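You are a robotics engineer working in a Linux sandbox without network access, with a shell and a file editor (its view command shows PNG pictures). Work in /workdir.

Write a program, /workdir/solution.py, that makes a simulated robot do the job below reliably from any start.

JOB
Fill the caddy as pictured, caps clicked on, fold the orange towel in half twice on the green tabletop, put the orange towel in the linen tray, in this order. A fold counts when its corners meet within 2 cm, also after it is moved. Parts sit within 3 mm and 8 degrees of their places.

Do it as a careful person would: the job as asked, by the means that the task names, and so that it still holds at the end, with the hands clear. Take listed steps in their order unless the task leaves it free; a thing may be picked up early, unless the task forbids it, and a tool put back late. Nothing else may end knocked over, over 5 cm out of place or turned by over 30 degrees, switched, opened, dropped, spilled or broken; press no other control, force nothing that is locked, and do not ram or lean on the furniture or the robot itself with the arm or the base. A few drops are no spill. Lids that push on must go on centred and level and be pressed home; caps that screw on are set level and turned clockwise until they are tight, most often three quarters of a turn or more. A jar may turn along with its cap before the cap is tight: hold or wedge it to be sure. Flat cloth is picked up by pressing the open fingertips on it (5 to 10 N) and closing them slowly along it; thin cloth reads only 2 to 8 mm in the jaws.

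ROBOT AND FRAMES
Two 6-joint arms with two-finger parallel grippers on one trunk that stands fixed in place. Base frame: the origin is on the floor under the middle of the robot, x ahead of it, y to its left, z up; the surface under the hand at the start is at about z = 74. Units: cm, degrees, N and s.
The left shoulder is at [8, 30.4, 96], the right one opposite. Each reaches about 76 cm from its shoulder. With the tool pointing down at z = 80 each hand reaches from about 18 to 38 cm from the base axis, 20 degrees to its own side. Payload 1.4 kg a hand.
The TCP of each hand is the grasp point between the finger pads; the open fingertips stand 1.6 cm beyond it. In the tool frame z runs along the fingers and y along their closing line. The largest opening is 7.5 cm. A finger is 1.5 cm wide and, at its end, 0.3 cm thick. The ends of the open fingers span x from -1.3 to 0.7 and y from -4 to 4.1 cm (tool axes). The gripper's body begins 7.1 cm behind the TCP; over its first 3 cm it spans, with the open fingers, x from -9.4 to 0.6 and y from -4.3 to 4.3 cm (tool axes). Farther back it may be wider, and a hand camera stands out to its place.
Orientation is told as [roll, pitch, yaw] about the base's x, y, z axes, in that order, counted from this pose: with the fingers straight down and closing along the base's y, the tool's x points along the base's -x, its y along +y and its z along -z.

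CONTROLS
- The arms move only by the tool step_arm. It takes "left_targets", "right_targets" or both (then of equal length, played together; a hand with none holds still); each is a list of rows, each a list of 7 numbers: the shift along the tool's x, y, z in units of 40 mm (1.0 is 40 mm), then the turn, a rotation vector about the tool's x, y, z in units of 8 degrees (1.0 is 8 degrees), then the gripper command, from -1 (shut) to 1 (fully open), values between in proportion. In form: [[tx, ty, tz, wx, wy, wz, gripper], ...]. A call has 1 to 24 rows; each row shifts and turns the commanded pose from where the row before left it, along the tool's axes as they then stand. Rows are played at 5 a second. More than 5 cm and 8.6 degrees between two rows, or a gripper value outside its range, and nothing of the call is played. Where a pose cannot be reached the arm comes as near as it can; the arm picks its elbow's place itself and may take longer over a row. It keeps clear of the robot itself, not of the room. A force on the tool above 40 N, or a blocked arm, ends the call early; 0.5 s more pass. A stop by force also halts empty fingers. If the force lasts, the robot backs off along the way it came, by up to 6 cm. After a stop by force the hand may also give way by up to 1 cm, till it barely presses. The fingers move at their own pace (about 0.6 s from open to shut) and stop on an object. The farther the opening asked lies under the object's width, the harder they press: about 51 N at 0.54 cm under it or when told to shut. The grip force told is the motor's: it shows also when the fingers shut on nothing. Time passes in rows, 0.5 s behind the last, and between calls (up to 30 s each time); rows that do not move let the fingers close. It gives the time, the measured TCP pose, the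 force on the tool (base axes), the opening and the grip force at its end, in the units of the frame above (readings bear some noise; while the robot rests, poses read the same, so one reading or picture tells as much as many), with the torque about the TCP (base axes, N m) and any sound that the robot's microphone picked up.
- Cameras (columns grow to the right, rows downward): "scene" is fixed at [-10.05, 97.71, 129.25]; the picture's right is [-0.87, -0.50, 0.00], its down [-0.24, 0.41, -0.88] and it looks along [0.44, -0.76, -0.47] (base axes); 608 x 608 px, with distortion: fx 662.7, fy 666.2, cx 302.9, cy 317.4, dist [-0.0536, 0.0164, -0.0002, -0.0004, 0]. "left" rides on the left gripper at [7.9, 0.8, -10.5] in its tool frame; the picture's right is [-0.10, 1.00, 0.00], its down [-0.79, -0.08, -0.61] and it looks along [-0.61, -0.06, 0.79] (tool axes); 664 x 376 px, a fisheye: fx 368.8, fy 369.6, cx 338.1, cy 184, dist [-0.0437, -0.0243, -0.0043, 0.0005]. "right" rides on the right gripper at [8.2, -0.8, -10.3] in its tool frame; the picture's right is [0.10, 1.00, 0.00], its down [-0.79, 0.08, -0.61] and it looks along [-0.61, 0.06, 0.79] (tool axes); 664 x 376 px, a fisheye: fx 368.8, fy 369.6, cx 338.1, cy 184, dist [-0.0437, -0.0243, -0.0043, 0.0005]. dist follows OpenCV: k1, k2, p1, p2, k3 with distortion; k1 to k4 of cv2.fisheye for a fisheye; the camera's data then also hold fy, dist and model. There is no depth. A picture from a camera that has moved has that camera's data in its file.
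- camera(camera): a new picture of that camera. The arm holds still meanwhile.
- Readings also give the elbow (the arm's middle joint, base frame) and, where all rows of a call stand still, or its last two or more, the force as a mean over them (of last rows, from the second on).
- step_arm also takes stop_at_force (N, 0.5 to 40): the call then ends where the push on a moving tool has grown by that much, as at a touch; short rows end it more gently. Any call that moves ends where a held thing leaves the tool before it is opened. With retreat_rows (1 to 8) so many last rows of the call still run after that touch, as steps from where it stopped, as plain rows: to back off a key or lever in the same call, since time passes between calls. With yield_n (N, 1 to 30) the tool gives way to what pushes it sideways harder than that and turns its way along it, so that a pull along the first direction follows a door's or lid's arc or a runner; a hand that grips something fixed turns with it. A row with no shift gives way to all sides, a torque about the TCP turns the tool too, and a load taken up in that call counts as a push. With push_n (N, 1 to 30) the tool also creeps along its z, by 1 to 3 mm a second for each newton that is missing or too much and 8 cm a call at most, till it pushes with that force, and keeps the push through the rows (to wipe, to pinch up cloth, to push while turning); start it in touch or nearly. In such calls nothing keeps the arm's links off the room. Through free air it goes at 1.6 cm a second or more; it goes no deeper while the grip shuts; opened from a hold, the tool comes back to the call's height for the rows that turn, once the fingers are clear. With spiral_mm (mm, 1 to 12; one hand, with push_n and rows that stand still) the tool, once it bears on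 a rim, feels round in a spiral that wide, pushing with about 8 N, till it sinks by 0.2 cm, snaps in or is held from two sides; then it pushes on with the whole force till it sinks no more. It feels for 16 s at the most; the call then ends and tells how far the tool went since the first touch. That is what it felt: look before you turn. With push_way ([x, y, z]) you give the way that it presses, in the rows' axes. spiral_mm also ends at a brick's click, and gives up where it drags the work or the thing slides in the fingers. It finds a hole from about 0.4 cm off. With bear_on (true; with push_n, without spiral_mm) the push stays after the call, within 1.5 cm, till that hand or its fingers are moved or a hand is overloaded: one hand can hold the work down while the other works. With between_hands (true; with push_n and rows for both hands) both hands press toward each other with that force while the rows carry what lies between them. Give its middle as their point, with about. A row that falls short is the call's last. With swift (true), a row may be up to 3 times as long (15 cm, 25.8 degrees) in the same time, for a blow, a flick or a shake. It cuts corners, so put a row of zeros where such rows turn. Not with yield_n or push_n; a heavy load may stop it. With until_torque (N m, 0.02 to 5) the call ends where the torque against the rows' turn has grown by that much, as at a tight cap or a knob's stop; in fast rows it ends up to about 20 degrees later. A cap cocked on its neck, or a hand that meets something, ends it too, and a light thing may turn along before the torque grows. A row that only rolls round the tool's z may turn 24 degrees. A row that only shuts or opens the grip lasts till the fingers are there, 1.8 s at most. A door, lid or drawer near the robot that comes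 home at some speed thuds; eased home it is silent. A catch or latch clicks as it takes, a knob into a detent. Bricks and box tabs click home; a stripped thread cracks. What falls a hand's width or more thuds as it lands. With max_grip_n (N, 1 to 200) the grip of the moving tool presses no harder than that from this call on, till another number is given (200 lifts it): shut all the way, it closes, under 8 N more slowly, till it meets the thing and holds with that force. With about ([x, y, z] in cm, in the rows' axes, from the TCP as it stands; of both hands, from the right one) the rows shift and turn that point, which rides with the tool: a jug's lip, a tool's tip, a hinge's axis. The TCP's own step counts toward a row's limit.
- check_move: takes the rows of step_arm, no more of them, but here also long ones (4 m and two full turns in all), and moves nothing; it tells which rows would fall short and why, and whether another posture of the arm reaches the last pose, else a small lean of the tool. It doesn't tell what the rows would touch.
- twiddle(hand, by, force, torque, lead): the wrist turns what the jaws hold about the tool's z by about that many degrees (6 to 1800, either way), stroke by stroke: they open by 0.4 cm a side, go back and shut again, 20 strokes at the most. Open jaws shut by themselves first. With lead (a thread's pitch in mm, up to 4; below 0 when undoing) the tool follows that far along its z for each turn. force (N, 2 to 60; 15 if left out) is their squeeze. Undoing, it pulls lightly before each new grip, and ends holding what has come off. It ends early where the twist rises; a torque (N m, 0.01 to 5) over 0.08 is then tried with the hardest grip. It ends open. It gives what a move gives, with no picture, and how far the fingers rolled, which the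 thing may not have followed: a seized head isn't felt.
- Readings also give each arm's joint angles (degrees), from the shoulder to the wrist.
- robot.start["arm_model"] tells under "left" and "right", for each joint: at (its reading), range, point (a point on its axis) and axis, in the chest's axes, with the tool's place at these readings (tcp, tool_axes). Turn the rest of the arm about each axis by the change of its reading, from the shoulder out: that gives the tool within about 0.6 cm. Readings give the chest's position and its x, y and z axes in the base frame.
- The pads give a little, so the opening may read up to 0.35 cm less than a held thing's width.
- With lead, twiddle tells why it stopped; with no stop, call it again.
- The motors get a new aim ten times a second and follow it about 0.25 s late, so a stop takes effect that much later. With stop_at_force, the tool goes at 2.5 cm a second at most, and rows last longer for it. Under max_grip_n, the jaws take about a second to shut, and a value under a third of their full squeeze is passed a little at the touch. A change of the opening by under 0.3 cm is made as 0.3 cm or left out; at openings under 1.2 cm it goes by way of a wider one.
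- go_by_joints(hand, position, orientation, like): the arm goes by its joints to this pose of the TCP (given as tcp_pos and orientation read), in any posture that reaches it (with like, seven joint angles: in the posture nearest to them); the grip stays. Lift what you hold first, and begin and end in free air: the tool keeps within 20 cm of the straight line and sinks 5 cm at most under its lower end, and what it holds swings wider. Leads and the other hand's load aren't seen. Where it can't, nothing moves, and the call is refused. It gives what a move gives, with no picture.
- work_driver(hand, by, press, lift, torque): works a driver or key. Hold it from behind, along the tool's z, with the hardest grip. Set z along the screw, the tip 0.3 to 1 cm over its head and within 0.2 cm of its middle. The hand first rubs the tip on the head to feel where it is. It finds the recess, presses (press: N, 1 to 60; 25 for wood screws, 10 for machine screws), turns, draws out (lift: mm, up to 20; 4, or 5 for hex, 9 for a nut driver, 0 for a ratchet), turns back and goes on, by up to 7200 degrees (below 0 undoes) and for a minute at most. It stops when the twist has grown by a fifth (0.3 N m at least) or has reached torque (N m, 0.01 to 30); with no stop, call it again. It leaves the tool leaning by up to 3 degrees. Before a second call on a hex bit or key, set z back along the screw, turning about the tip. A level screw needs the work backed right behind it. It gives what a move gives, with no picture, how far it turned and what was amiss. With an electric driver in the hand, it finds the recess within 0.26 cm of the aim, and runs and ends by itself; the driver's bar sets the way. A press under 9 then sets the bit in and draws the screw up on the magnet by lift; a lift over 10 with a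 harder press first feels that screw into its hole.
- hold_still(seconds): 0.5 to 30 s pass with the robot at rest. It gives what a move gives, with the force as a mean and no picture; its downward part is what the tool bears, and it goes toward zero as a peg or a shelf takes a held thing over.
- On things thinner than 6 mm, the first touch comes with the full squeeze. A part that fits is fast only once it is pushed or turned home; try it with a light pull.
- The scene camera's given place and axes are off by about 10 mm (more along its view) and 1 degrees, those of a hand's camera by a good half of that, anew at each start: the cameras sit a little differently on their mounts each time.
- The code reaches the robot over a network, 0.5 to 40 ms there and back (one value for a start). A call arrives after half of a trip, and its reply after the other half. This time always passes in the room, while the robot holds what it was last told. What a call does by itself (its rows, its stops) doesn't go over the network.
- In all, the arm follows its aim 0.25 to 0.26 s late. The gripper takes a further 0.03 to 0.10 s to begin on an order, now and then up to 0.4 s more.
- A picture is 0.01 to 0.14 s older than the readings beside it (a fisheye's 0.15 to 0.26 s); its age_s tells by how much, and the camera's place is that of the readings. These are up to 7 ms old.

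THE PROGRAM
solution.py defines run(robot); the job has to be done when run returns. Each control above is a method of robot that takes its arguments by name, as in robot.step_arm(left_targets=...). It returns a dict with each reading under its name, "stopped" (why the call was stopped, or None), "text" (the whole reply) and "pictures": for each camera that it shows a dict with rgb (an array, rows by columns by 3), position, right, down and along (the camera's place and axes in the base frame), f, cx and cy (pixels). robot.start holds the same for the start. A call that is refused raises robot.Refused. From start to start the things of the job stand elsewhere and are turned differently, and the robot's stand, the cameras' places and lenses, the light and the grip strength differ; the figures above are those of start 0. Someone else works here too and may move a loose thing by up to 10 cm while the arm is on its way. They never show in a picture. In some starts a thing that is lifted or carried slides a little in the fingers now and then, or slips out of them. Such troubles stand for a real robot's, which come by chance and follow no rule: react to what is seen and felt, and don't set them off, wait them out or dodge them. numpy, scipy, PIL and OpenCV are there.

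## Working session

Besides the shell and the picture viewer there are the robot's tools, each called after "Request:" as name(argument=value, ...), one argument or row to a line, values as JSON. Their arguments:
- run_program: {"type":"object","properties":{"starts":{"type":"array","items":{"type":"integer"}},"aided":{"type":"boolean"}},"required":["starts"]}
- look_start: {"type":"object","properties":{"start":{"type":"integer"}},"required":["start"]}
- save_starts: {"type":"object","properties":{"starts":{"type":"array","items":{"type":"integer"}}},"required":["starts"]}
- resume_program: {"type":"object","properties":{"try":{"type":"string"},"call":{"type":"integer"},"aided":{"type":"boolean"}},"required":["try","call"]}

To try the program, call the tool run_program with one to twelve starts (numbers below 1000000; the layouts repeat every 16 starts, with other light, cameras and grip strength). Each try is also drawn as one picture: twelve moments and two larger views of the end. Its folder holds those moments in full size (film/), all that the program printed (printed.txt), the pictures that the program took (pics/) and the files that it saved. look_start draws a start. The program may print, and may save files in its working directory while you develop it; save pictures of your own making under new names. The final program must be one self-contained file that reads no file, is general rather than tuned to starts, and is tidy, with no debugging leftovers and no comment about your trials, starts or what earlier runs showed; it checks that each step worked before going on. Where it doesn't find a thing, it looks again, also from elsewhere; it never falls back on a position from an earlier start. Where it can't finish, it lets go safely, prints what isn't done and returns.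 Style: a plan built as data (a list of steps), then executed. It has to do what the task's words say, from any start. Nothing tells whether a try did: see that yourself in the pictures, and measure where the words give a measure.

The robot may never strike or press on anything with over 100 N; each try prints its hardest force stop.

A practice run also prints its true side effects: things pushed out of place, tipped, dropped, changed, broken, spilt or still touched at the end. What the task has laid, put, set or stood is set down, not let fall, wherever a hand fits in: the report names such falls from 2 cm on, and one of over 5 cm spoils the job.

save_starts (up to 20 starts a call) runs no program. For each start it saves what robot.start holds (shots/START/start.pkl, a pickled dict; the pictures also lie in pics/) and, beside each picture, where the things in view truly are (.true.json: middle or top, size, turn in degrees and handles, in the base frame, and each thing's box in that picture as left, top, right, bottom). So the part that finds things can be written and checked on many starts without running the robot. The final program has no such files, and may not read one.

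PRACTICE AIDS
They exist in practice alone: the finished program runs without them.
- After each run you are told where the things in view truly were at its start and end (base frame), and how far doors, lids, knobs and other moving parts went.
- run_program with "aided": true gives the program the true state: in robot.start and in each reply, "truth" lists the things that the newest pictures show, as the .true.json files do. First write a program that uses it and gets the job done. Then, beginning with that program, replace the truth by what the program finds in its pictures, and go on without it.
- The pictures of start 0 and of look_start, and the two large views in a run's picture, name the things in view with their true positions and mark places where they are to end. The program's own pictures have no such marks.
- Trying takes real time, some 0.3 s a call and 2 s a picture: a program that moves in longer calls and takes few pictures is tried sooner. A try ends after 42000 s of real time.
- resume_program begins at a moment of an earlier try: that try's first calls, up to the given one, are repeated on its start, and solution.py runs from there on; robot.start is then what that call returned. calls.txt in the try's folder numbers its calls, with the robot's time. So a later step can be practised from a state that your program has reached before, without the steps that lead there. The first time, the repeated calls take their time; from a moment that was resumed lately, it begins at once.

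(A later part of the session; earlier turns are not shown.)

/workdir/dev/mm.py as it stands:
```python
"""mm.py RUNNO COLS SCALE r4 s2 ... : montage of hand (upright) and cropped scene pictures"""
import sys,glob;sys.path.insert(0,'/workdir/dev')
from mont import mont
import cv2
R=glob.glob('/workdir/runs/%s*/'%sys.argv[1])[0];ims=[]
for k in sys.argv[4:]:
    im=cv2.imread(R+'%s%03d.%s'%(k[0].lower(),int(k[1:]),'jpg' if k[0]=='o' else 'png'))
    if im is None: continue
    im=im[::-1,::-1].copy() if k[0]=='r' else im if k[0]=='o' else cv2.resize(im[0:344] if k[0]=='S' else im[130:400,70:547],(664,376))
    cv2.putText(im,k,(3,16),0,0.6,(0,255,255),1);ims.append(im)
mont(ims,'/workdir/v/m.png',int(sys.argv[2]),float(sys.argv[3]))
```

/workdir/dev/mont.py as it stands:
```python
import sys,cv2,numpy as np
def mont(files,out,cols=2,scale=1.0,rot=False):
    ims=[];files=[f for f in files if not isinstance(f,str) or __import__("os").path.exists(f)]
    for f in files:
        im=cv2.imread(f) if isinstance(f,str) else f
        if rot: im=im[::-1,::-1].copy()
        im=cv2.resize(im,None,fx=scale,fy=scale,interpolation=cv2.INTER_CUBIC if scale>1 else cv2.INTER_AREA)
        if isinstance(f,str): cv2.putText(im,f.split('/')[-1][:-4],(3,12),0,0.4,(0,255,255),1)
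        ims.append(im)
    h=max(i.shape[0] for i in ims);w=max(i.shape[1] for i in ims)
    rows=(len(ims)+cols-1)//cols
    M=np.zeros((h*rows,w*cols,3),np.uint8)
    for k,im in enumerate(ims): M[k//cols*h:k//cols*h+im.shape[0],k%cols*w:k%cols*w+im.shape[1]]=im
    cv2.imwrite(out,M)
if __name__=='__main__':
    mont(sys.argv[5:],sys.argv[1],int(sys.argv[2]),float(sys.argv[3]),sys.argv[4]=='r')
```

```bash
cd /workdir && for s in 64 70; do sed 's/array//g;s/  */ /g' runs/081_start$s/log.txt | awk '/STEP spread/{p=1} /STEP fold/{p=0} p' | grep -vE "NEAR|one hand|hang|trailed" | cut -c1-210; done; python3 dev/mm.py 081_start64 4 0.55 S1 s2 r122 S3 s4 r124 S6 s7 r131 S8 s9 r133 s12 s15 r146 S16
```

```text
 [113 c320] STEP spread the towel
 [117 c330] corners left [32. 2.5] [([31.3, 1.5], 89, 0.33, -54)]
 [118 c332] corners left [31.35 1.48] [([31.5, 1.4], 102, 0.35, -58)]
 [118 c332] pinched left [34.63 -1.28] -109 0 0.4
 [121 c347] pinched right [32.82 -2.54] 3 -5 0.32
 [121 c347] span 61.77608492624768 59.933657856554966
 [121 c347] s2 laid 36.2 9.7 74.3 | 53.8 -22.9 78.7 | 35.3 -16.6 74.3 | 51.0 19.1 80.8 sides 37.3 20.0 39.5 18.7 open 0.53 L 49.4 17.3 78.2 0.36 R 52.8 -22.5 78.0 0.29
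 [122 c366] corners left [32.44 13.76] [([34.4, 8.7], 92, 0.25, -5)]
 [123 c368] corners left [34.4 8.65] [([34.3, 8.7], 92, 0.16, -5)]
 [123 c368] pinched left [38.16 9.9 ] -51 0 0.42
 [123 c368] span 48.22883965020971 46.34444518662851
 [123 c368] s4 laid 51.1 19.5 78.2 | 53.7 -22.7 78.6 | 41.2 -6.8 74.3 | 43.5 23.9 74.4 sides 42.3 20.7 30.8 9.6 open 0.38 L 49.6 16.8 78.2 0.42 R 52.7 -22.4 78.0 0.29
 [124 c387] corners left [32.44 13.76] [([41.8, 22.9], 87, 0.26, -95), ([37.9, 19.4], 102, 0.52, -9)]
 [125 c389] corners left [37.86 19.4 ] [([41.8, 22.9], 89, 0.13, -95), ([37.6, 19.2], 108, 0.64, -11)]
 [125 c389] pinched left [41.71 19.43] -65 0 0.46
 [126 c397] corners right [ 35.58 -22.11] []
 [127 c399] corners right [ 43.37 -19.42] [([39.5, -6.8], 95, 0.51, 1)]
 [130 c411] pinched right [33.15 1.43] 4 -5 0.4
 [130 c411] span 57.69238613826132 55.78712479935033
 [130 c411] s7 laid 43.3 13.5 74.3 | 53.3 -22.8 79.2 | 33.7 -16.1 74.3 | 48.5 20.3 75.2 sides 38.0 21.3 39.3 8.6 open 0.53 L 49.4 17.2 78.2 0.42 R 52.8 -22.4 77.8 0.36
 [131 c429] corners left [32.44 13.76] [([41.4, 12.4], 93, 0.41, -10)]
 [132 c431] corners left [41.43 12.41] [([41.4, 12.5], 94, 0.36, -10)]
 [132 c431] pinched left [45.42 13.32] -57 0 0.4
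 [132 c431] span 46.74536339612429 45.34877275267385
 [132 c431] s9 laid 50.9 19.2 78.2 | 53.4 -23.1 79.3 | 37.1 -7.1 74.3 | 45.0 22.4 74.5 sides 42.4 23.4 30.5 7.7 open 0.4 L 49.4 17.0 78.3 0.4 R 52.8 -22.8 77.8 0.34
 [133 c449] corners left [32.44 13.76] []
 [134 c451] corners left [40.58 12.46] [([48.1, 23.5], 107, 0.54, -104), ([41.4, 17.5], 104, 0.57, -7)]
 [135 c453] corners left [41.44 17.46] [([41.4, 17.1], 110, 0.66, -6)]
 [135 c453] pinched left [45.44 17.65] -61 0 0.42
 [136 c461] corners right [ 35.58 -22.11] []
 [137 c463] corners right [ 43.37 -19.42] [([35.4, -7.0], 94, 0.31, 0)]
 [140 c475] pinched right [30.02 4.95] 4 -5 0.46
 [140 c475] span 53.850253801347854 51.507604419644956
 [140 c475] s12 laid 52.8 18.9 74.3 | 53.5 -22.9 79.2 | 31.1 -20.6 74.3 | 47.3 25.4 74.3 sides 42.1 23.0 48.8 8.5 open 0.6 L 49.4 17.2 78.0 0.4 R 53.0 -22.5 77.9 0.46
 [141 c493] corners left [32.44 13.76] []
 [142 c495] corners left [40.58 12.46] [([52.1, 22.5], 104, 0.6, -152)]
 [145 c507] pinched left [30.63 8.84] 41 -5 0.34
 [145 c507] span 59.89387275256254 58.21519703739173
 [145 c507] s15 laid 33.2 8.0 74.3 | 53.6 -22.9 79.3 | 36.5 -14.4 74.3 | 49.8 18.4 80.0 sides 37.4 19.7 35.8 20.4 open 0.55 L 49.3 17.5 78.2 0.32 R 53.1 -22.4 77.9 0.46
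 [146 c526] corners right [ 35.58 -22.11] [([34.9, -14.6], 96, 0.37, 9)]
 [147 c528] corners right [ 34.86 -14.55] [([34.5, -14.4], 96, 0.26, 8)]
 [147 c528] pinched right [ 38.53 -15.25] 56 0 0.4
 [147 c528] span 46.730740228006496 44.44518214569821
 [147 c528] s17 laid 28.8 19.4 74.3 | 36.3 -28.9 74.5 | 54.9 -24.3 77.8 | 49.7 18.3 80.2 sides 48.9 19.4 43.0 21.7 open 0.83 L 49.2 17.4 78.3 0.32 R 53.2 -22.4 78.0 0.4
 [148 c547] corners right [ 35.58 -22.11] [([34.7, -29.4], 94, 0.49, 55)]
 [149 c549] corners right [ 34.69 -29.42] []
 [149 c549] pinched right [ 38.11 -27.18] 102 0 0.4
 [150 c557] corners left [32.44 13.76] [([27.1, 18.5], 96, 0.37, -38)]
 [151 c559] corners left [27.14 18.49] [([27.0, 18.5], 97, 0.27, -38)]
 [151 c559] pinched left [30.92 17.23] -86 0 0.42
 [151 c559] span 50.115145309991505 47.493988299343926
 [124 c360] STEP spread the towel
 [128 c370] corners left [37.5 -8.5] [([37.3, -9.2], 119, 0.74, -12)]
 [129 c372] corners left [37.34 -9.23] [([36.7, -6.8], 98, 0.39, -36)]
 [129 c372] pinched left [41.42 -9.41] -71 -10 0.39
 [132 c387] pinched right [30.94 2.94] 3 -5 0.34
 [132 c387] span 57.11271097915344 55.86781519274112
 [132 c387] s2 laid 37.0 0.4 74.3 | 50.7 -35.6 80.0 | 34.4 -26.3 74.3 | 54.0 9.0 79.1 sides 38.9 19.6 40.7 19.6 open 0.53 L 52.9 3.5 78.2 0.39 R 49.2 -36.4 78.3 0.34
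 [133 c406] corners left [35.58 3.11] [([37.0, -0.4], 90, 0.27, -15)]
 [134 c408] corners left [36.97 -0.44] [([36.7, -0.4], 90, 0.11, -15)]
 [134 c408] pinched left [40.7 0.22] -60 0 0.39
 [134 c408] span 50.382904862425576 48.254338883107
 [134 c408] s4 laid 52.9 5.3 77.9 | 50.5 -35.0 79.4 | 40.2 -18.4 74.3 | 37.4 8.2 75.3 sides 40.4 20.2 26.8 16.0 open 0.38 L 52.5 3.7 78.1 0.39 R 49.0 -35.7 77.7 0.31
 [135 c427] corners left [35.58 3.11] []
 [136 c429] corners left [43.37 0.42] []
 [139 c441] pinched left [41.37 7.84] 17 -5 0.44
 [139 c441] span 59.56232684910552 58.33741027142155
 [139 c441] s7 laid 37.5 -0.7 74.3 | 50.9 -35.7 79.5 | 31.9 -27.8 74.3 | 51.3 5.5 77.4 sides 37.8 21.2 38.7 15.4 open 0.54 L 52.9 3.6 78.0 0.44 R 49.2 -36.5 78.0 0.31
 [140 c459] corners right [ 32.44 -32.76] [([31.5, -28.1], 92, 0.31, 6)]
 [141 c461] corners right [ 31.45 -28.11] [([31.3, -28.1], 93, 0.21, 6)]
 [141 c461] pinched right [ 35.2 -29.28] 52 0 0.39
 [141 c461] span 47.56275636488467 46.32438120657545
 [141 c461] s9 laid 35.3 11.4 74.3 | 30.5 -37.7 74.3 | 50.3 -36.7 78.2 | 51.0 5.6 77.3 sides 49.3 20.2 42.3 17.0 open 0.74 L 52.9 3.9 78.0 0.44 R 49.7 -36.0 78.1 0.39
 [142 c479] corners right [ 32.44 -32.76] [([30.0, -38.2], 96, 0.29, 41)]
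 [143 c481] corners right [ 30.03 -38.23] [([29.7, -38.2], 96, 0.26, 41)]
 [143 c481] pinched right [ 33.54 -36.7 ] 89 0 0.42
 [144 c489] corners left [35.58 3.11] [([35.3, 10.8], 94, 0.25, -53)]
 [145 c491] corners left [35.32 10.77] [([34.9, 10.6], 94, 0.19, -53)]
 [145 c491] pinched left [38.4 8.45] -100 0 0.39
 [145 c491] span 50.85079402185728 48.07580258918006
```

View /workdir/v/m.png

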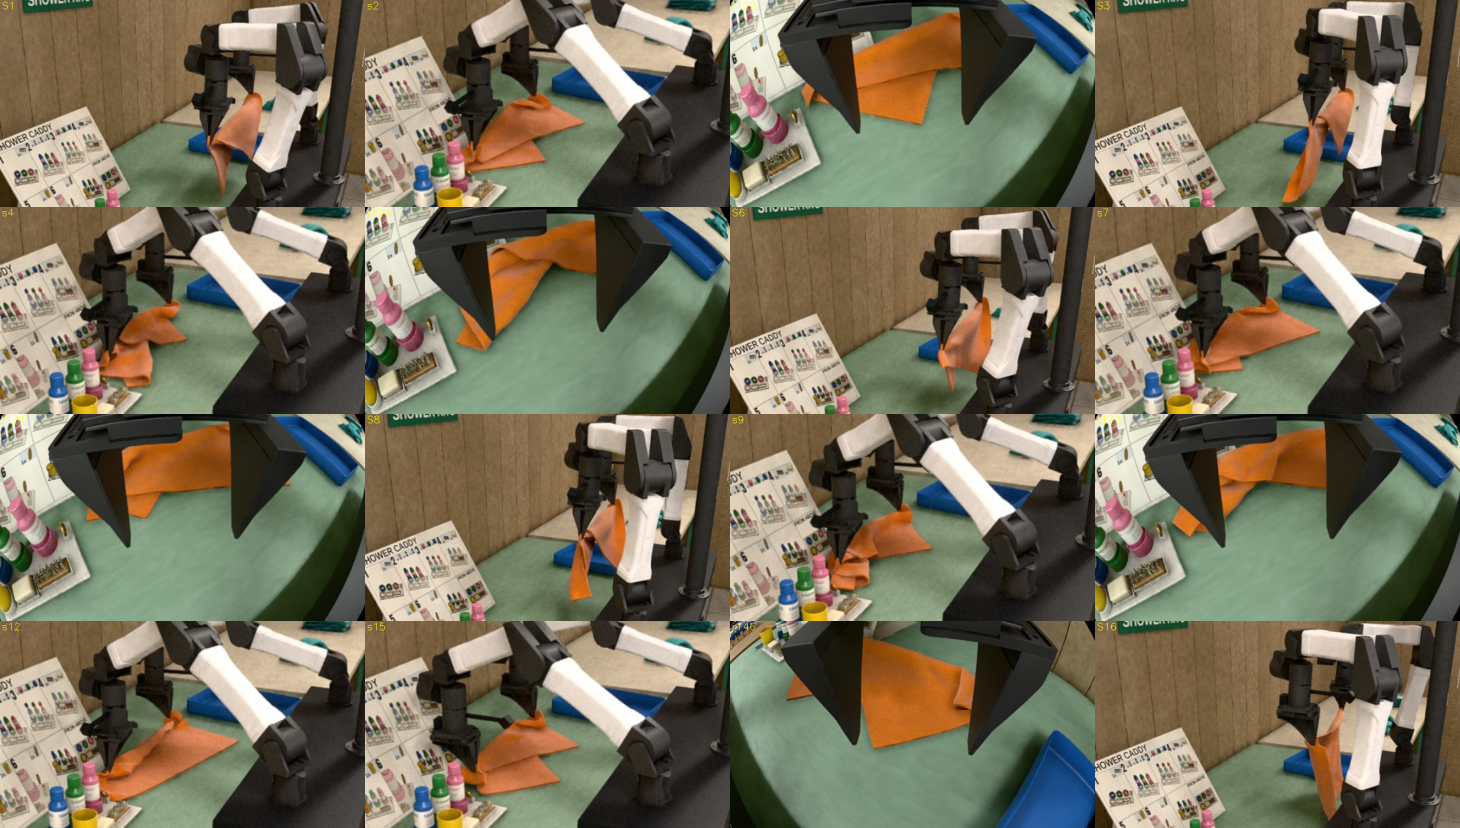

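```bash
cd /workdir && wc -l src/*.py && cat src/80_towel.py
```

```text
   138 src/10_geometry.py
   350 src/20_arm.py
   310 src/30_vision.py
   104 src/35_things.py
   270 src/40_scene.py
   155 src/50_reach.py
   354 src/60_parts.py
   125 src/70_cloth.py
   137 src/75_hands.py
    50 src/78_bench.py
   463 src/80_towel.py
    61 src/90_plan.py
  2517 total
# ---------------------------------------------------------------- folding the towel

LENGTH, BREADTH = 49.5, 30.0
TRAY_WALL = 10.35

# How far inside the edge a corner and a folded end are pinched, and how far they reach beyond the fingers when let go.
CORNER_DEPTH, CORNER_INSET, CORNER_FLAP = 3.8, 1.5, 3.8
END_DEPTH, END_FLAP = 5.5, 6.3
TIP_DEPTHS = 3.6, 4.5, 6.0

# The second fold pushes the inner layer out by this much at the end that is moved. The first fold allows for half of it.
CREEP = 2.3

# The hands' ways, as distances and heights: along a lane, over the folding bench, and from the tray's middle.
TRAILING = [(0.3, 38), (0, 59), (0, 54), (0.35, 45), (0.65, 31), (1, 9)]
DOWN_AND_BACK = [(17, 26.8), (7, 22.8), (-1, 16.5), (-3, 12.5), (1, 10), (6, 7)]
INTO_TRAY = [(-22, 7.5), (-14, 9), (-7, 11), (-2, 12), (2, 9), (5, 6), (7.7, 3)]

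OVERVIEW = {"left": [(30, 22, 98, 0, -70), (42, 8, 96, -10, 0), (25, 2, 96, 0, -20), (22, 24, 98, 5, 0)],
            "right": [(32, -8, 96, -5, 50), (38, -2, 93, -12, 30), (28, -30, 100, 5, -20), (32, -45, 95, 10, 0),
                      (24, -18, 98, 5, 20), (44, -24, 97, -15, 0), (30, -50, 100, 0, -35), (27, -42, 100, 8, 0)]}


class Folder:
    """Spreads the towel with both hands, folds it twice and lays it in the tray."""

    def __init__(self, rig, scene):
        self.rig, self.scene, self.hands = rig, scene, Hands(rig, scene)
        self.arms = self.left, self.right = rig.arms
        self.spreading = self.folding = self.lanes = self.middle = self.tray_was = None
        self.span, self.taken = 0.0, {arm: None for arm in self.arms}

    # ---- looking

    def survey(self):
        """Find the tray, the towel and the room to work in."""
        scene, seen = self.scene, []
        for arm in self.arms:
            for count, place in enumerate(OVERVIEW[arm.name]):
                if (count < 6 or not scene.tray.found) and arm.reaches(station(*place)):
                    self.rig.travel(arm, station(*place), 93.0, WIDEST)
                    view = scene.look(arm)
                    seen.append(Silhouette(view))
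                    scene.update(view.copy())
            self.hands.stand_by(arm)
        self.middle = Footprint(seen).middle
        self.find_benches()

    def find_benches(self):
        scene, room = self.scene, self.scene.room(self.scene.things["coin holder"])
        self.spreading, self.folding = (find_bench(self.rig, room, patch) for patch in (SPREADING, FOLDING))
        self.lanes = {arm.name: find_lane(arm, room) for arm in self.arms}
        note("benches", [(T[:2, 3], round(bearing(T[:3, 0])), round(room(apply(T, covered(p))).min(), 1)) for T, p in ((self.spreading, SPREADING), (self.folding, FOLDING))], self.middle, scene.tray.spot)

    def needed(self):
        """Points of the table that the towel will pass over."""
        heap = self.middle + 9 * np.array([heading(way) for way in range(0, 360, 30)])
        lanes = [np.linspace(*lane, 15) for lane in self.lanes.values()]
        return np.vstack([heap, *lanes, apply(self.spreading, covered(SPREADING)), apply(self.folding, covered(FOLDING))])

    def view(self, arm, point, yaw, height=CRUISE):
        self.rig.travel(arm, vantage(self.scene, arm, level(point), height, 0, yaw), min(height, CRUISE), WIDEST)
        return Silhouette(self.scene.look(arm))

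    def footprint(self):
        """Look at the towel from several sides."""
        seen = []
        for arm, yaws in ((self.right, (10, 75)), (self.left, (-65,))):
            self.hands.stand_by(self.hands.other(arm))
            for yaw in yaws:
                seen.append(self.view(arm, self.middle, yaw, 94.0))
                self.middle = Footprint(seen).middle
        return Footprint(seen)

    def corner_near(self, arm, point, within, flaw=0.75, fits=lambda corner: True):
        """The plainest corner that a hand's camera shows near a point, or None."""
        corners = Silhouette(self.scene.look(arm)).corners()
        note("corners", arm.name, point[:2], [(c.point[:2].round(1).tolist(), round(c.angle), round(float(c.flaw), 2), round(bearing(inward(c)))) for c in corners if c.flaw < 1.5 and norm(c.point - level(point)) < within + 4])
        corners = [c for c in corners if c.flaw < flaw and norm(c.point - level(point)) < within and fits(c)]
        return min(corners, key=lambda c: c.flaw + 0.3 * norm(c.point - level(point)) / within, default=None)

    def find_folded(self, length):
        """The frame of the folded towel, with x towards its open side. It has to be a rectangle of some length."""
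        self.hands.stand_by(self.left)
        seen = []
        for yaw in (0, 35, -25):
            seen.append(self.view(self.right, self.middle - 3 * heading(yaw), yaw, 89 + length / 5))
            middle, along, size, filled = Footprint(seen).rectangle()
            note("rectangle", middle, along, size, filled)
            self.middle = middle
            if abs(size[0] - length - 0.5) < 3.5 and abs(size[1] - BREADTH / 2 - 1.5) < 3.5 and filled > 0.8:
                return on_table(*middle[:2], wrap(bearing(along) + 90, 180))
        raise Undone("the towel does not lie folded")

    # ---- holding

    def corner_pinch(self, arm, corner, edge):
        """The pinch that takes a corner over its first or second edge."""
        along = corner.edges[edge]
        into = (1 - 2 * edge) * cross(UP, along)
        point = corner.point + CORNER_DEPTH * into + CORNER_INSET * along
        return self.hands.plan(arm, point, -into, CORNER_DEPTH + 1.2, [bearing(along)] if edge == (arm is self.right) else None, 0)

    def take_corner(self, arm, corner):
        """Pinch up a corner after a close look, if possible over the edge that runs towards the other hand."""
        best = int(arm is self.right)
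        for edge in (best, 1 - best):
            pinch = self.corner_pinch(arm, corner, edge)
            if pinch is not None:
                self.hands.hover(arm, pinch, 2.5)
                corner = self.corner_near(arm, corner.point, 2.0, 0.9) or corner
                self.taken[arm] = corner if edge == best else None
                if self.hands.pinch(arm, self.corner_pinch(arm, corner, edge) or pinch):
                    return True
        return False

    def take_tip(self, arm, tip, out):
        """Pinch up as little as will hold of a part of the towel that sticks out some way. Returns whether the hand has it."""
        self.taken[arm] = None
        for depth in TIP_DEPTHS:
            pinch = self.hands.plan(arm, tip - depth * out, out, depth + 1.2, pitch=-5)
            if pinch is None:
                break
            self.hands.hover(arm, pinch, 4.0)
            border = Silhouette(self.scene.look(arm)).border()
            border = border[np.linalg.norm(border - tip, axis=1) < 5]
            if len(border) == 0:
                raise Trouble("the towel has been moved")
            tip = border[border @ out > (border @ out).max() - 0.3].mean(axis=0)
            if self.hands.pinch(arm, self.hands.plan(arm, tip - depth * out, out, depth + 1.2, pitch=-5) or pinch):
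                return True
        return False

    def take_end(self, arm, footprint, way):
        """Pinch the towel up where it reaches farthest some way."""
        room = self.scene.room()
        ends = [end for end in footprint.ends_towards(way) if room(end[None])[0] > 1.5]
        if not any(self.take_tip(arm, end, unit(footprint.outward(end) + way)) for end in ends[:8]):
            raise Trouble(f"the {arm.name} hand gets no hold of the towel")

    def held(self, bench, ahead, height, slack=0.0):
        """Both hands' poses with the towel between them, over a bench."""
        poses = {}
        for arm in self.arms:
            tip = apply(bench, (ahead, arm.side * (self.span - slack) / 2, height))
            yaw = bearing(bench[:3, 0]) - (90 * arm.side if self.taken[arm] else 0)
            poses[arm] = hand_at(tip, within_twist(arm, tip, yaw))
        return poses

    def carry(self, stages, step=2.5, **options):
        self.hands.steer({arm: [stage[arm] for stage in stages] for arm in stages[0]}, step, **options)
        if not all(map(self.hands.holds, stages[0])):
            raise Trouble("the towel has left the fingers")

    def between_hands(self):
        return norm(tip_of(self.left) - tip_of(self.right))

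    def stretch(self):
        """Lift the towel and draw the hands apart until it holds them back."""
        self.span = max(self.between_hands(), 24.0)
        self.carry([{arm: shifted(arm.pose(), 10 * UP) for arm in self.arms}, self.held(self.spreading, 2, 34)])
        while self.span - self.between_hands() < 1.2 and self.span < 60:
            self.span += 2.5
            self.carry([self.held(self.spreading, 2, 34)], rest=1)
        note("span", self.span, self.between_hands())
        self.span = self.between_hands() + 0.5

    def recover(self):
        """Leave the hands empty and high. What they hold is lowered onto the table first."""
        for arm in self.arms:
            if arm.adrift:
                self.rig.rise(arm, arm.pose()[2, 3] + 3)
        holding = [arm for arm in self.arms if self.hands.holds(arm)]
        try:
            if len(holding) == 1:
                self.hands.stand_by(self.hands.other(holding[0]))
            if any(tip_of(arm)[2] > TABLE_Z + 5 for arm in holding):
                self.span, height = min(self.between_hands(), 30.0), tip_of(holding[0])[2] - TABLE_Z
                stages = self.held(self.spreading, -2, max(height, 15)), self.held(self.spreading, 12, 4)
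                self.hands.steer({arm: [stage[arm] for stage in stages] for arm in holding})
        finally:
            self.rig.set_jaws(self.arms, 5.0, rest=3)
            for arm in self.arms:
                self.rig.rise(arm, CRUISE)

    # ---- spreading

    def trail(self, arm):
        """Let the towel hang from one hand, so that it untwists, and draw it out on the table, lowest corner first."""
        (start, end), stages = self.lanes[arm.name], []
        self.hands.stand_by(self.hands.other(arm))
        for share, height in TRAILING:
            tip = start + share * (end - start) + height * UP
            stages.append({arm: hand_at(tip, within_twist(arm, tip, -45 * arm.side))})
        lifted = {arm: shifted(arm.pose(), 14 * UP + 0.4 * (self.middle - level(tip_of(arm))))}
        self.carry([lifted, *stages[:2]], 3.0, rest=12)
        shot("one hand")
        self.carry(stages[2:], 2.0, rest=1)
        self.middle = (start + end) / 2
        tell("trailed")

    def lay_out(self, hang):
        """Draw the hanging towel down onto the table, so that its free corners trail and lie flat."""
        bench, narrower = self.spreading, max(1.5, self.span - 40)
        self.carry([self.held(bench, -12, hang + 4, 1.5)], rest=6)
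        shot("hang")
        self.carry([self.held(bench, -12, hang + 2, 1.5), self.held(bench, 6, hang - 4, 1.5),
                    self.held(bench, 15, hang - 12, 1 + narrower / 3), self.held(bench, 15, 4, narrower)], 2.0, rest=1)
        shot("laid")

    def release(self, arm):
        self.rig.set_jaws([arm], 5.0, rest=3)
        self.hands.steer({arm: [shifted(arm.pose(), 11 * UP)]}, opening=WIDEST)

    def trailing_corner(self, arm, places, within):
        """A plain corner that points back from one of some places on a hand's side of the bench, or None."""
        bench = self.spreading
        for ahead, aside in places:
            expected = apply(bench, (ahead, arm.side * aside, 0))
            self.rig.travel(arm, vantage(self.scene, arm, expected, CRUISE, 0, -30 * arm.side), 88.0, WIDEST)
            corner = self.corner_near(arm, expected, within, 1.1, lambda c: inward(c) @ bench[:3, 0] > -0.1)
            if corner:
                return corner
        return None

    def take_lowest(self, arm):
        """Take the corner that was lowest when the towel hung from the other hand."""
        start, end = self.lanes[self.hands.other(arm).name]
        seen = [self.view(arm, start + share * (end - start), -yaw * arm.side) for share, yaw in ((0.35, 50), (0.2, 20))]
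        self.take_end(arm, Footprint(seen), unit(start - end))

    def change_over(self, arm, beyond=0.0):
        """Let go, and take the corner that trails on the hand's side if it lies far enough from the other hand."""
        self.release(arm)
        corner = self.trailing_corner(arm, [(-2, 18), (6, 16)], 13.0)
        return corner is not None and norm(corner.point - tip_of(self.hands.other(arm))) > beyond and self.take_corner(arm, corner)

    def has_long_edge(self):
        """Whether the hands hold one layer each, taken at the two ends of a long edge that lay flat."""
        left, right = self.taken[self.left], self.taken[self.right]
        if left is None or right is None or max(arm.width for arm in self.arms) > 0.58:
            return False
        edge = right.point - left.point
        straight = min(left.edges[0] @ unit(edge), -right.edges[1] @ unit(edge)) > 0.9
        return straight and abs(norm(edge) - LENGTH) < 2.5 and abs(self.span + 1.7 - LENGTH) < 2.5

    def take_first(self):
        """Take the lying towel by its left end."""
        footprint = self.footprint()
        left_end, right_end = sorted(footprint.ends(), key=lambda end: -end[1])
        self.hands.stand_by(self.right)
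        self.rig.travel(self.left, vantage(self.scene, self.left, left_end, 86.0, 0, -50), 88.0, WIDEST)
        corner = self.corner_near(self.left, left_end, 5.0, 1.2)
        if corner is None or not self.take_corner(self.left, corner):
            self.take_end(self.left, footprint, unit(unit(left_end - right_end) + vec(0, 0.3, 0)))

    def spread(self):
        """Get the two corners of a long edge into the hands.

        The lowest point of a hanging towel is a corner, so taking it in turns leads to a diagonal. When that is
        laid out, the other corners trail, and a hand that changes over to the one on its side gets a long edge.
        From then on both change over, until they have taken an edge that lay flat.
        """
        self.take_first()
        for _ in range(12):
            fresh = not all(map(self.hands.holds, self.arms))
            if fresh:
                older = next(filter(self.hands.holds, self.arms))
                self.trail(older)
                self.take_lowest(self.hands.other(older))
            self.middle = apply(self.spreading, (8, 0, 0))
            self.stretch()
            if self.has_long_edge():
                return
            diagonal = self.span > LENGTH + 1.5
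            self.lay_out(22.0 if diagonal else 25.0)
            if diagonal and fresh:
                self.change_over(older)
            elif diagonal or self.span < LENGTH - 8:
                self.release(older)
            elif self.change_over(older):
                self.change_over(self.hands.other(older), LENGTH - 7)
        raise Trouble("the towel will not spread")

    # ---- the first fold

    def over(self, corners, short, height, slack=0.0):
        """The pinches that hold the long edge some way short of two corners on the table."""
        middle, along = sum(corners.values()) / 2, unit(corners[self.left] - corners[self.right])
        out, pinches = cross(along, UP), {}
        for arm in self.arms:
            point = middle - short * out + (CREEP + arm.side * (self.span - slack)) / 2 * along + height * UP
            pinches[arm] = Pinch(point, out, 6.0, within_twist(arm, point, bearing(-arm.side * along)), 0, 0)
        return pinches

    def carry_to(self, pinches, step):
        self.carry([{arm: Hands.pinching(pinch, 0.0) for arm, pinch in pinches.items()}], step, rest=2)

    def find_corners(self, expected, within):
        corners = {arm: self.corner_near(arm, expected[arm], within, 0.95) for arm in self.arms}
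        if None in corners.values() or abs(norm(corners[self.left].point - corners[self.right].point) - LENGTH) > 2.5:
            return None
        return {arm: corner.point for arm, corner in corners.items()}

    def lay_lower_half(self):
        """Lay the lower half of the hanging towel on the table, towards the robot. Returns its two corners."""
        bench = self.folding
        for sink in (0.0, 0.8, -0.8):
            self.carry([self.held(bench, 17, BREADTH)], hinged=True, rest=6)
            shot("hang")
            self.carry([self.held(bench, ahead, height - sink) for ahead, height in DOWN_AND_BACK], 1.5, hinged=True, rest=2)
            shot("back")
            corners = self.find_corners({arm: apply(bench, (BREADTH / 2, arm.side * LENGTH / 2, 0)) for arm in self.arms}, 6.0)
            if corners:
                return corners
            self.carry([self.held(bench, 6, 20)], hinged=True)
        raise Undone("the towel's corners do not lie flat")

    def fold_lengthwise(self):
        """Bring the held edge onto the other long edge."""
        if not all(map(self.hands.holds, self.arms)):
            raise Undone("the towel is not in the hands")
        self.middle = apply(self.folding, (BREADTH / 4, 0, 0))
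        corners = self.lay_lower_half()
        self.carry_to(self.over(corners, CORNER_FLAP + 2, 3.5), 1.0)
        pinches = self.over(self.find_corners(corners, 2.0) or corners, CORNER_FLAP, 1.9, 0.8 * (self.span - self.between_hands()))
        self.carry_to(pinches, 0.7)
        tell("there")
        self.hands.let_go(pinches)
        shot("folded")

    # ---- the second fold

    def yaw_at(self, end):
        """The way to the open side of the folded towel, from the frame of an end."""
        return bearing(end[:3, 1] * (end[:3, 1] @ self.folding[:3, 0]))

    def astride(self, end, out, height, yaw=None):
        """The hand over the middle line of the folded towel, closing along it."""
        return hand_at(apply(end, (out, 0, height)), self.yaw_at(end) if yaw is None else yaw)

    def find_end(self, end, within, layers=2, breadth=None):
        """The frame and the breadth of an end of the folded towel, or None. With the breadth given, the crease need not show.

        The frame lies a quarter of the towel's breadth from the crease, with x pointing out of the cloth.
        """
        x, y, _ = apply(inverse(end), Silhouette(self.scene.look(self.right), layers * CLOTH).border()).T
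        side, near = np.sign(end[:3, 1] @ self.folding[:3, 0]), np.abs(x + 4) < 2.5
        y = side * y + BREADTH / 4
        across = x[(np.abs(x) < within) & (np.abs(y - 9) < 4.5)]
        open_side = y[near & (np.abs(y - BREADTH / 2 - 0.5) < within + 1)]
        crease = y[near & (np.abs(y) < within)] if breadth is None else open_side - breadth
        note("end", end[:2, 3], [(len(v), np.percentile(v, (10, 50, 90))) for v in (across, open_side, crease) if len(v)])
        if min(len(across), len(open_side), len(crease)) < 8:
            return None
        return end @ pose((np.median(across), side * np.median(crease), 0)), np.median(open_side) - np.median(crease)

    def look_at_end(self, end, layers):
        for back in (6.5, 10):
            above = shifted(self.astride(end, -2.5, 9), -back * heading(self.yaw_at(end)))
            self.rig.travel(self.right, leant_out(self.right, above, hinged=True), 86.0, WIDEST)
            found = self.find_end(end, 3.5, layers)
            if found:
                return found
        raise Trouble("the towel has been moved")

    def take_middle_of(self, end, layers):
        """Look at an end of the folded towel and pinch it up. Returns where it was."""
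        arm, (end, _) = self.right, self.look_at_end(end, layers)
        pinches = (self.hands.plan(arm, apply(end, (-END_DEPTH, 0, 0)), end[:3, 0], opening, [self.yaw_at(end)], 0, layers)
                   for opening in (WIDEST, 7.0, 6.5, 6.1))
        pinch = next(filter(None, pinches), None)
        if pinch is None:
            raise Undone("the hand has no room beside the towel")
        self.hands.steer({arm: [shifted(Hands.pinching(pinch, pinch.opening), 3.5 * UP)]}, opening=pinch.opening, rest=1)
        if not self.hands.pinch(arm, pinch):
            raise Trouble("the fingers missed the towel")
        return end

    def fold_across(self):
        """Lay the right end of the strip on its left end, crease on crease."""
        arm, strip = self.right, self.find_folded(LENGTH)
        goal, breadth = self.look_at_end(strip @ pose((0, LENGTH / 2, 0), turn_z(90)), 2)
        end = self.take_middle_of(strip @ pose((0, -LENGTH / 2, 0), turn_z(-90)), 2)
        self.carry([{arm: self.astride(end, *stage)} for stage in ((-10, 9), (-20, 16), (-31, 16.5))], 1.2, rest=2)
        for within, stages in ((4.0, [(-11, 12)]), (1.5, [(-7, 7), (-END_FLAP, 3.2)])):
            goal, breadth = self.find_end(goal, within, 2, breadth) or (goal, breadth)
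            self.carry([{arm: self.astride(goal, *stage)} for stage in stages], 1.1, rest=2)
            tell("on the way")
        self.hands.let_go({arm: Pinch(apply(goal, (-END_FLAP, 0, 3.0)), goal[:3, 0], 6.5, self.yaw_at(goal), 0, 0)})
        self.middle = apply(goal, (-LENGTH / 4, 0, 0))
        tell("across")
        pats = [self.astride(goal @ pose((0, aside, 0)), -2.2, height) for aside in (0, -5.5) for height in (6, 0.8, 0.8, 6)]
        self.rig.set_jaws([arm], 0.0, rest=2)
        self.hands.steer({arm: pats}, 1.0)
        shot("patted")
        self.rig.rise(arm, 86.0)

    # ---- into the tray

    def find_tray(self):
        arm, tray = self.right, self.scene.tray
        for turn in (0, 40, -40):
            middle = tray.pose()[:3, 3] if tray.found else vec(46, -45, TABLE_Z)
            self.rig.travel(arm, vantage(self.scene, arm, middle, 94.0, -10, facing(arm, middle) + turn), 93.0, WIDEST)
            if self.scene.find(self.scene.look(arm), tray, 14.0):
                return on_table(*tray.spot[:2], wrap(tray.spot[2] + 45, 180) - 45)
        raise Trouble("the tray is not to be found")

    def slide_tray(self, goal):
        """Take the tray by a long wall and slide it to a place. Returns where it then is."""
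        arm = self.right
        for _ in range(4):
            tray = self.find_tray()
            note("tray", tray[:2, 3], bearing(tray[:3, 0]), goal[:2, 3], bearing(goal[:3, 0]), TRUTH.get("linen tray", {}).get("centre"))
            gap = difference(goal, tray)
            if norm(gap[:3]) < 1.5 and abs(gap[5]) < 0.07:
                return tray
            places = [blend(tray, goal, share) for share in np.linspace(0, 1, 1 + steps_between(tray, goal, 1.2))]
            ways = ([hand_at(apply(T, (0, TRAY_WALL, 2.0)), bearing(T[:3, 0]), 0, pitch) for T in places] for pitch in range(0, -41, -5))
            way = next((way for way in ways if arm.reaches(*way, shifted(way[0], 4 * UP))), None)
            if way is None:
                break
            self.rig.travel(arm, way[0], 86.0, 3.5)
            self.rig.set_jaws([arm], 0.0, rest=4, max_grip_n=20)
            note("tray wall", arm.width)
            self.rig.play({arm: arm.along([shifted(T, 0.2 * UP) for T in way])}, rest=2)
            self.scene.forget(self.scene.tray, (*goal[:2, 3], bearing(goal[:3, 0])), 0.5, 3.0)
            self.rig.set_jaws([arm], 2.0, rest=3)
            self.rig.rise(arm, 86.0)
        raise Trouble("the tray does not move")

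    def make_room(self):
        """Slide the tray away to the right if it is near the towel's way."""
        tray = self.find_tray()
        self.tray_was = tray if self.tray_was is None else self.tray_was
        if TRAY[0].gap(apply(inverse(tray), self.needed())).min() < 5:
            room, wall = self.scene.room(self.scene.tray), apply(self.tray_was, lattice((-12, 12), (-TRAY_WALL,) * 2, (0, 0), 3))
            shift = next((far for far in (9, 7, 5) if np.median(room(wall - (0, far, 0))) > 0), 3)
            self.slide_tray(shifted(self.tray_was, (0, -shift, 0)))
            self.view(self.right, apply(self.tray_was, (0, TRAY_WALL, 0)), 0, 96.0)
            self.find_benches()

    def put_back(self):
        if self.tray_was is not None:
            self.slide_tray(self.tray_was)

    def put_in_tray(self):
        """Turn the tray's end to the towel and draw the towel in over the rim, so that it never hangs and its layers stay put."""
        arm = self.right
        spine = self.find_folded(LENGTH / 2) @ pose((0, -LENGTH / 4, 0), turn_z(-90))
        tray = self.slide_tray(spine @ pose((22, 0, 0)))
        self.take_middle_of(spine, 3.4)
        tell("spine")
        self.carry([{arm: self.astride(tray, *stage)} for stage in INTO_TRAY], 1.0, rest=1)
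        self.hands.let_go({arm: Pinch(apply(tray, (INTO_TRAY[-1][0], 0, 2.4)), tray[:3, 0], 5.5, self.yaw_at(tray), 0, 2)})
        shot("in tray")
        self.middle = tray[:3, 3]
        self.scene.tray.colours |= 1 << ORANGE
        lying = apply(inverse(tray), Footprint([self.view(arm, self.middle, 0, 96.0)]).points)
        note("lying", lying.min(axis=0), lying.max(axis=0))
        if (np.abs(lying[:, :2]) < (17.5, 12.5)).all(axis=1).mean() < 0.95:
            raise Trouble("the towel hangs over the tray's rim")
```

```bash
cd /workdir && cat src/90_plan.py && cat dev/fb.sh dev/clean.sh dev/tl.sh
```

```text
# ---------------------------------------------------------------- the plan

# A step: its name, how it is done, how the hands are made safe when it fails, how often it may fail,
# the step that it builds on, and the step to go back to when the earlier work has come undone.
Step = namedtuple("Step", "name action recover tries needs restart", defaults=(2, None, None))


def plan(rig):
    scene = Scene(rig)
    filler, folder = Filler(rig, scene), Folder(rig, scene)
    return [
        Step("look over the table", filler.begin, filler.recover),
        *(Step(f"seat the {seat.thing}", functools.partial(filler.fill, seat), filler.recover) for seat in SEATS),
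        Step("find the towel", folder.survey, folder.recover),
        Step("slide the tray aside", folder.make_room, folder.recover, 2, "find the towel"),
        Step("stand the coin holder aside", lambda: filler.make_room(folder.needed()), filler.recover, 2, "find the towel"),
        Step("spread the towel", folder.spread, folder.recover, 5, "find the towel"),
        Step("fold the towel once", folder.fold_lengthwise, folder.recover, 5, "spread the towel", "spread the towel"),
        Step("fold the towel again", folder.fold_across, folder.recover, 5, "fold the towel once", "spread the towel"),
        Step("put the towel in the tray", folder.put_in_tray, folder.recover, 5, "fold the towel again", "slide the tray aside"),
        Step("put the tray back", folder.put_back, folder.recover),
        Step("put the coin holder back", filler.put_back, filler.recover),
        Step("take the hands away", filler.finish, filler.recover),
    ]


def attempt(name, action):
    """Do something, and return what went wrong, if anything did."""
    try:
        action()
    except Exception as trouble:
        print(f"{name}: {trouble}")
        note(" < ".join(f"{f.name}:{f.lineno}" for f in __import__("traceback").extract_tb(trouble.__traceback__)[::-1]))
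        return trouble
    return None


def execute(steps):
    """Work through the steps. Returns the names of those that are not done."""
    names = [step.name for step in steps]
    done, failures, index = {None}, dict.fromkeys(names, 0), 0
    while index < len(steps):
        step, index = steps[index], index + 1
        if step.needs not in done:
            continue
        note("STEP", step.name)
        trouble = attempt(step.name, step.action)
        if trouble is None:
            done.add(step.name)
            continue
        attempt("let go", step.recover)
        failures[step.name] += 1
        if failures[step.name] < step.tries:
            index = names.index(step.restart if isinstance(trouble, Undone) else step.name)
            done -= set(names[index:])
    return [name for name in names if name not in done]


def run(robot):
    left_over = execute(plan(Rig(robot)))
    print("Not done: " + "; ".join(left_over) if left_over else "All done.")
#!/bin/bash
# fb.sh "args of go_on" : the whole program with logging
cd /workdir; echo "def run(robot): go_on(robot,$1)" > dev/_run.py; dev/build.sh dev/dbg.py dev/res.py dev/tdbg.py dev/full.py dev/_run.py
#!/bin/bash
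# the final program: src without the logging
cd /workdir
python3 - <<'P'
import glob,re,ast
s='\n\n\n'.join(open(f).read().strip('\n') for f in sorted(glob.glob('src/*.py')))+'\n'
s=''.join(l for l in s.splitlines(True) if not re.match(r'\s*(note|shot|tell)\(',l) and not l.rstrip().endswith('#D'))
t=ast.parse(s);open('solution.py','w').write(s);open('dev/clean.py','w').write(s)
assert not re.search(r'\b(note|shot|tell)\(|TRUTH|__import__',s)
defs=[n.name for n in ast.walk(t) if isinstance(n,(ast.FunctionDef,ast.ClassDef))]+[x.id for n in t.body if isinstance(n,ast.Assign) for g in n.targets for x in ast.walk(g) if isinstance(x,ast.Name)]
print(len(s.splitlines()),'lines; unused:',[d for d in defs if len(re.findall(r'\b'+d+r'\b',s))<2],'long:',[i+1 for i,l in enumerate(s.splitlines()) if len(l)>140])
P
#!/bin/bash
# tl.sh RUNNO [width] [from]: the towel part of the logs
for f in /workdir/runs/$1*/log.txt; do echo "== $f"; sed 's/array//g;s/np.float64//g;s/  */ /g' $f | awk "/${3:-STEP find the towel|resumed}/{p=1} p" | cut -c1-${2:-200}; done
```

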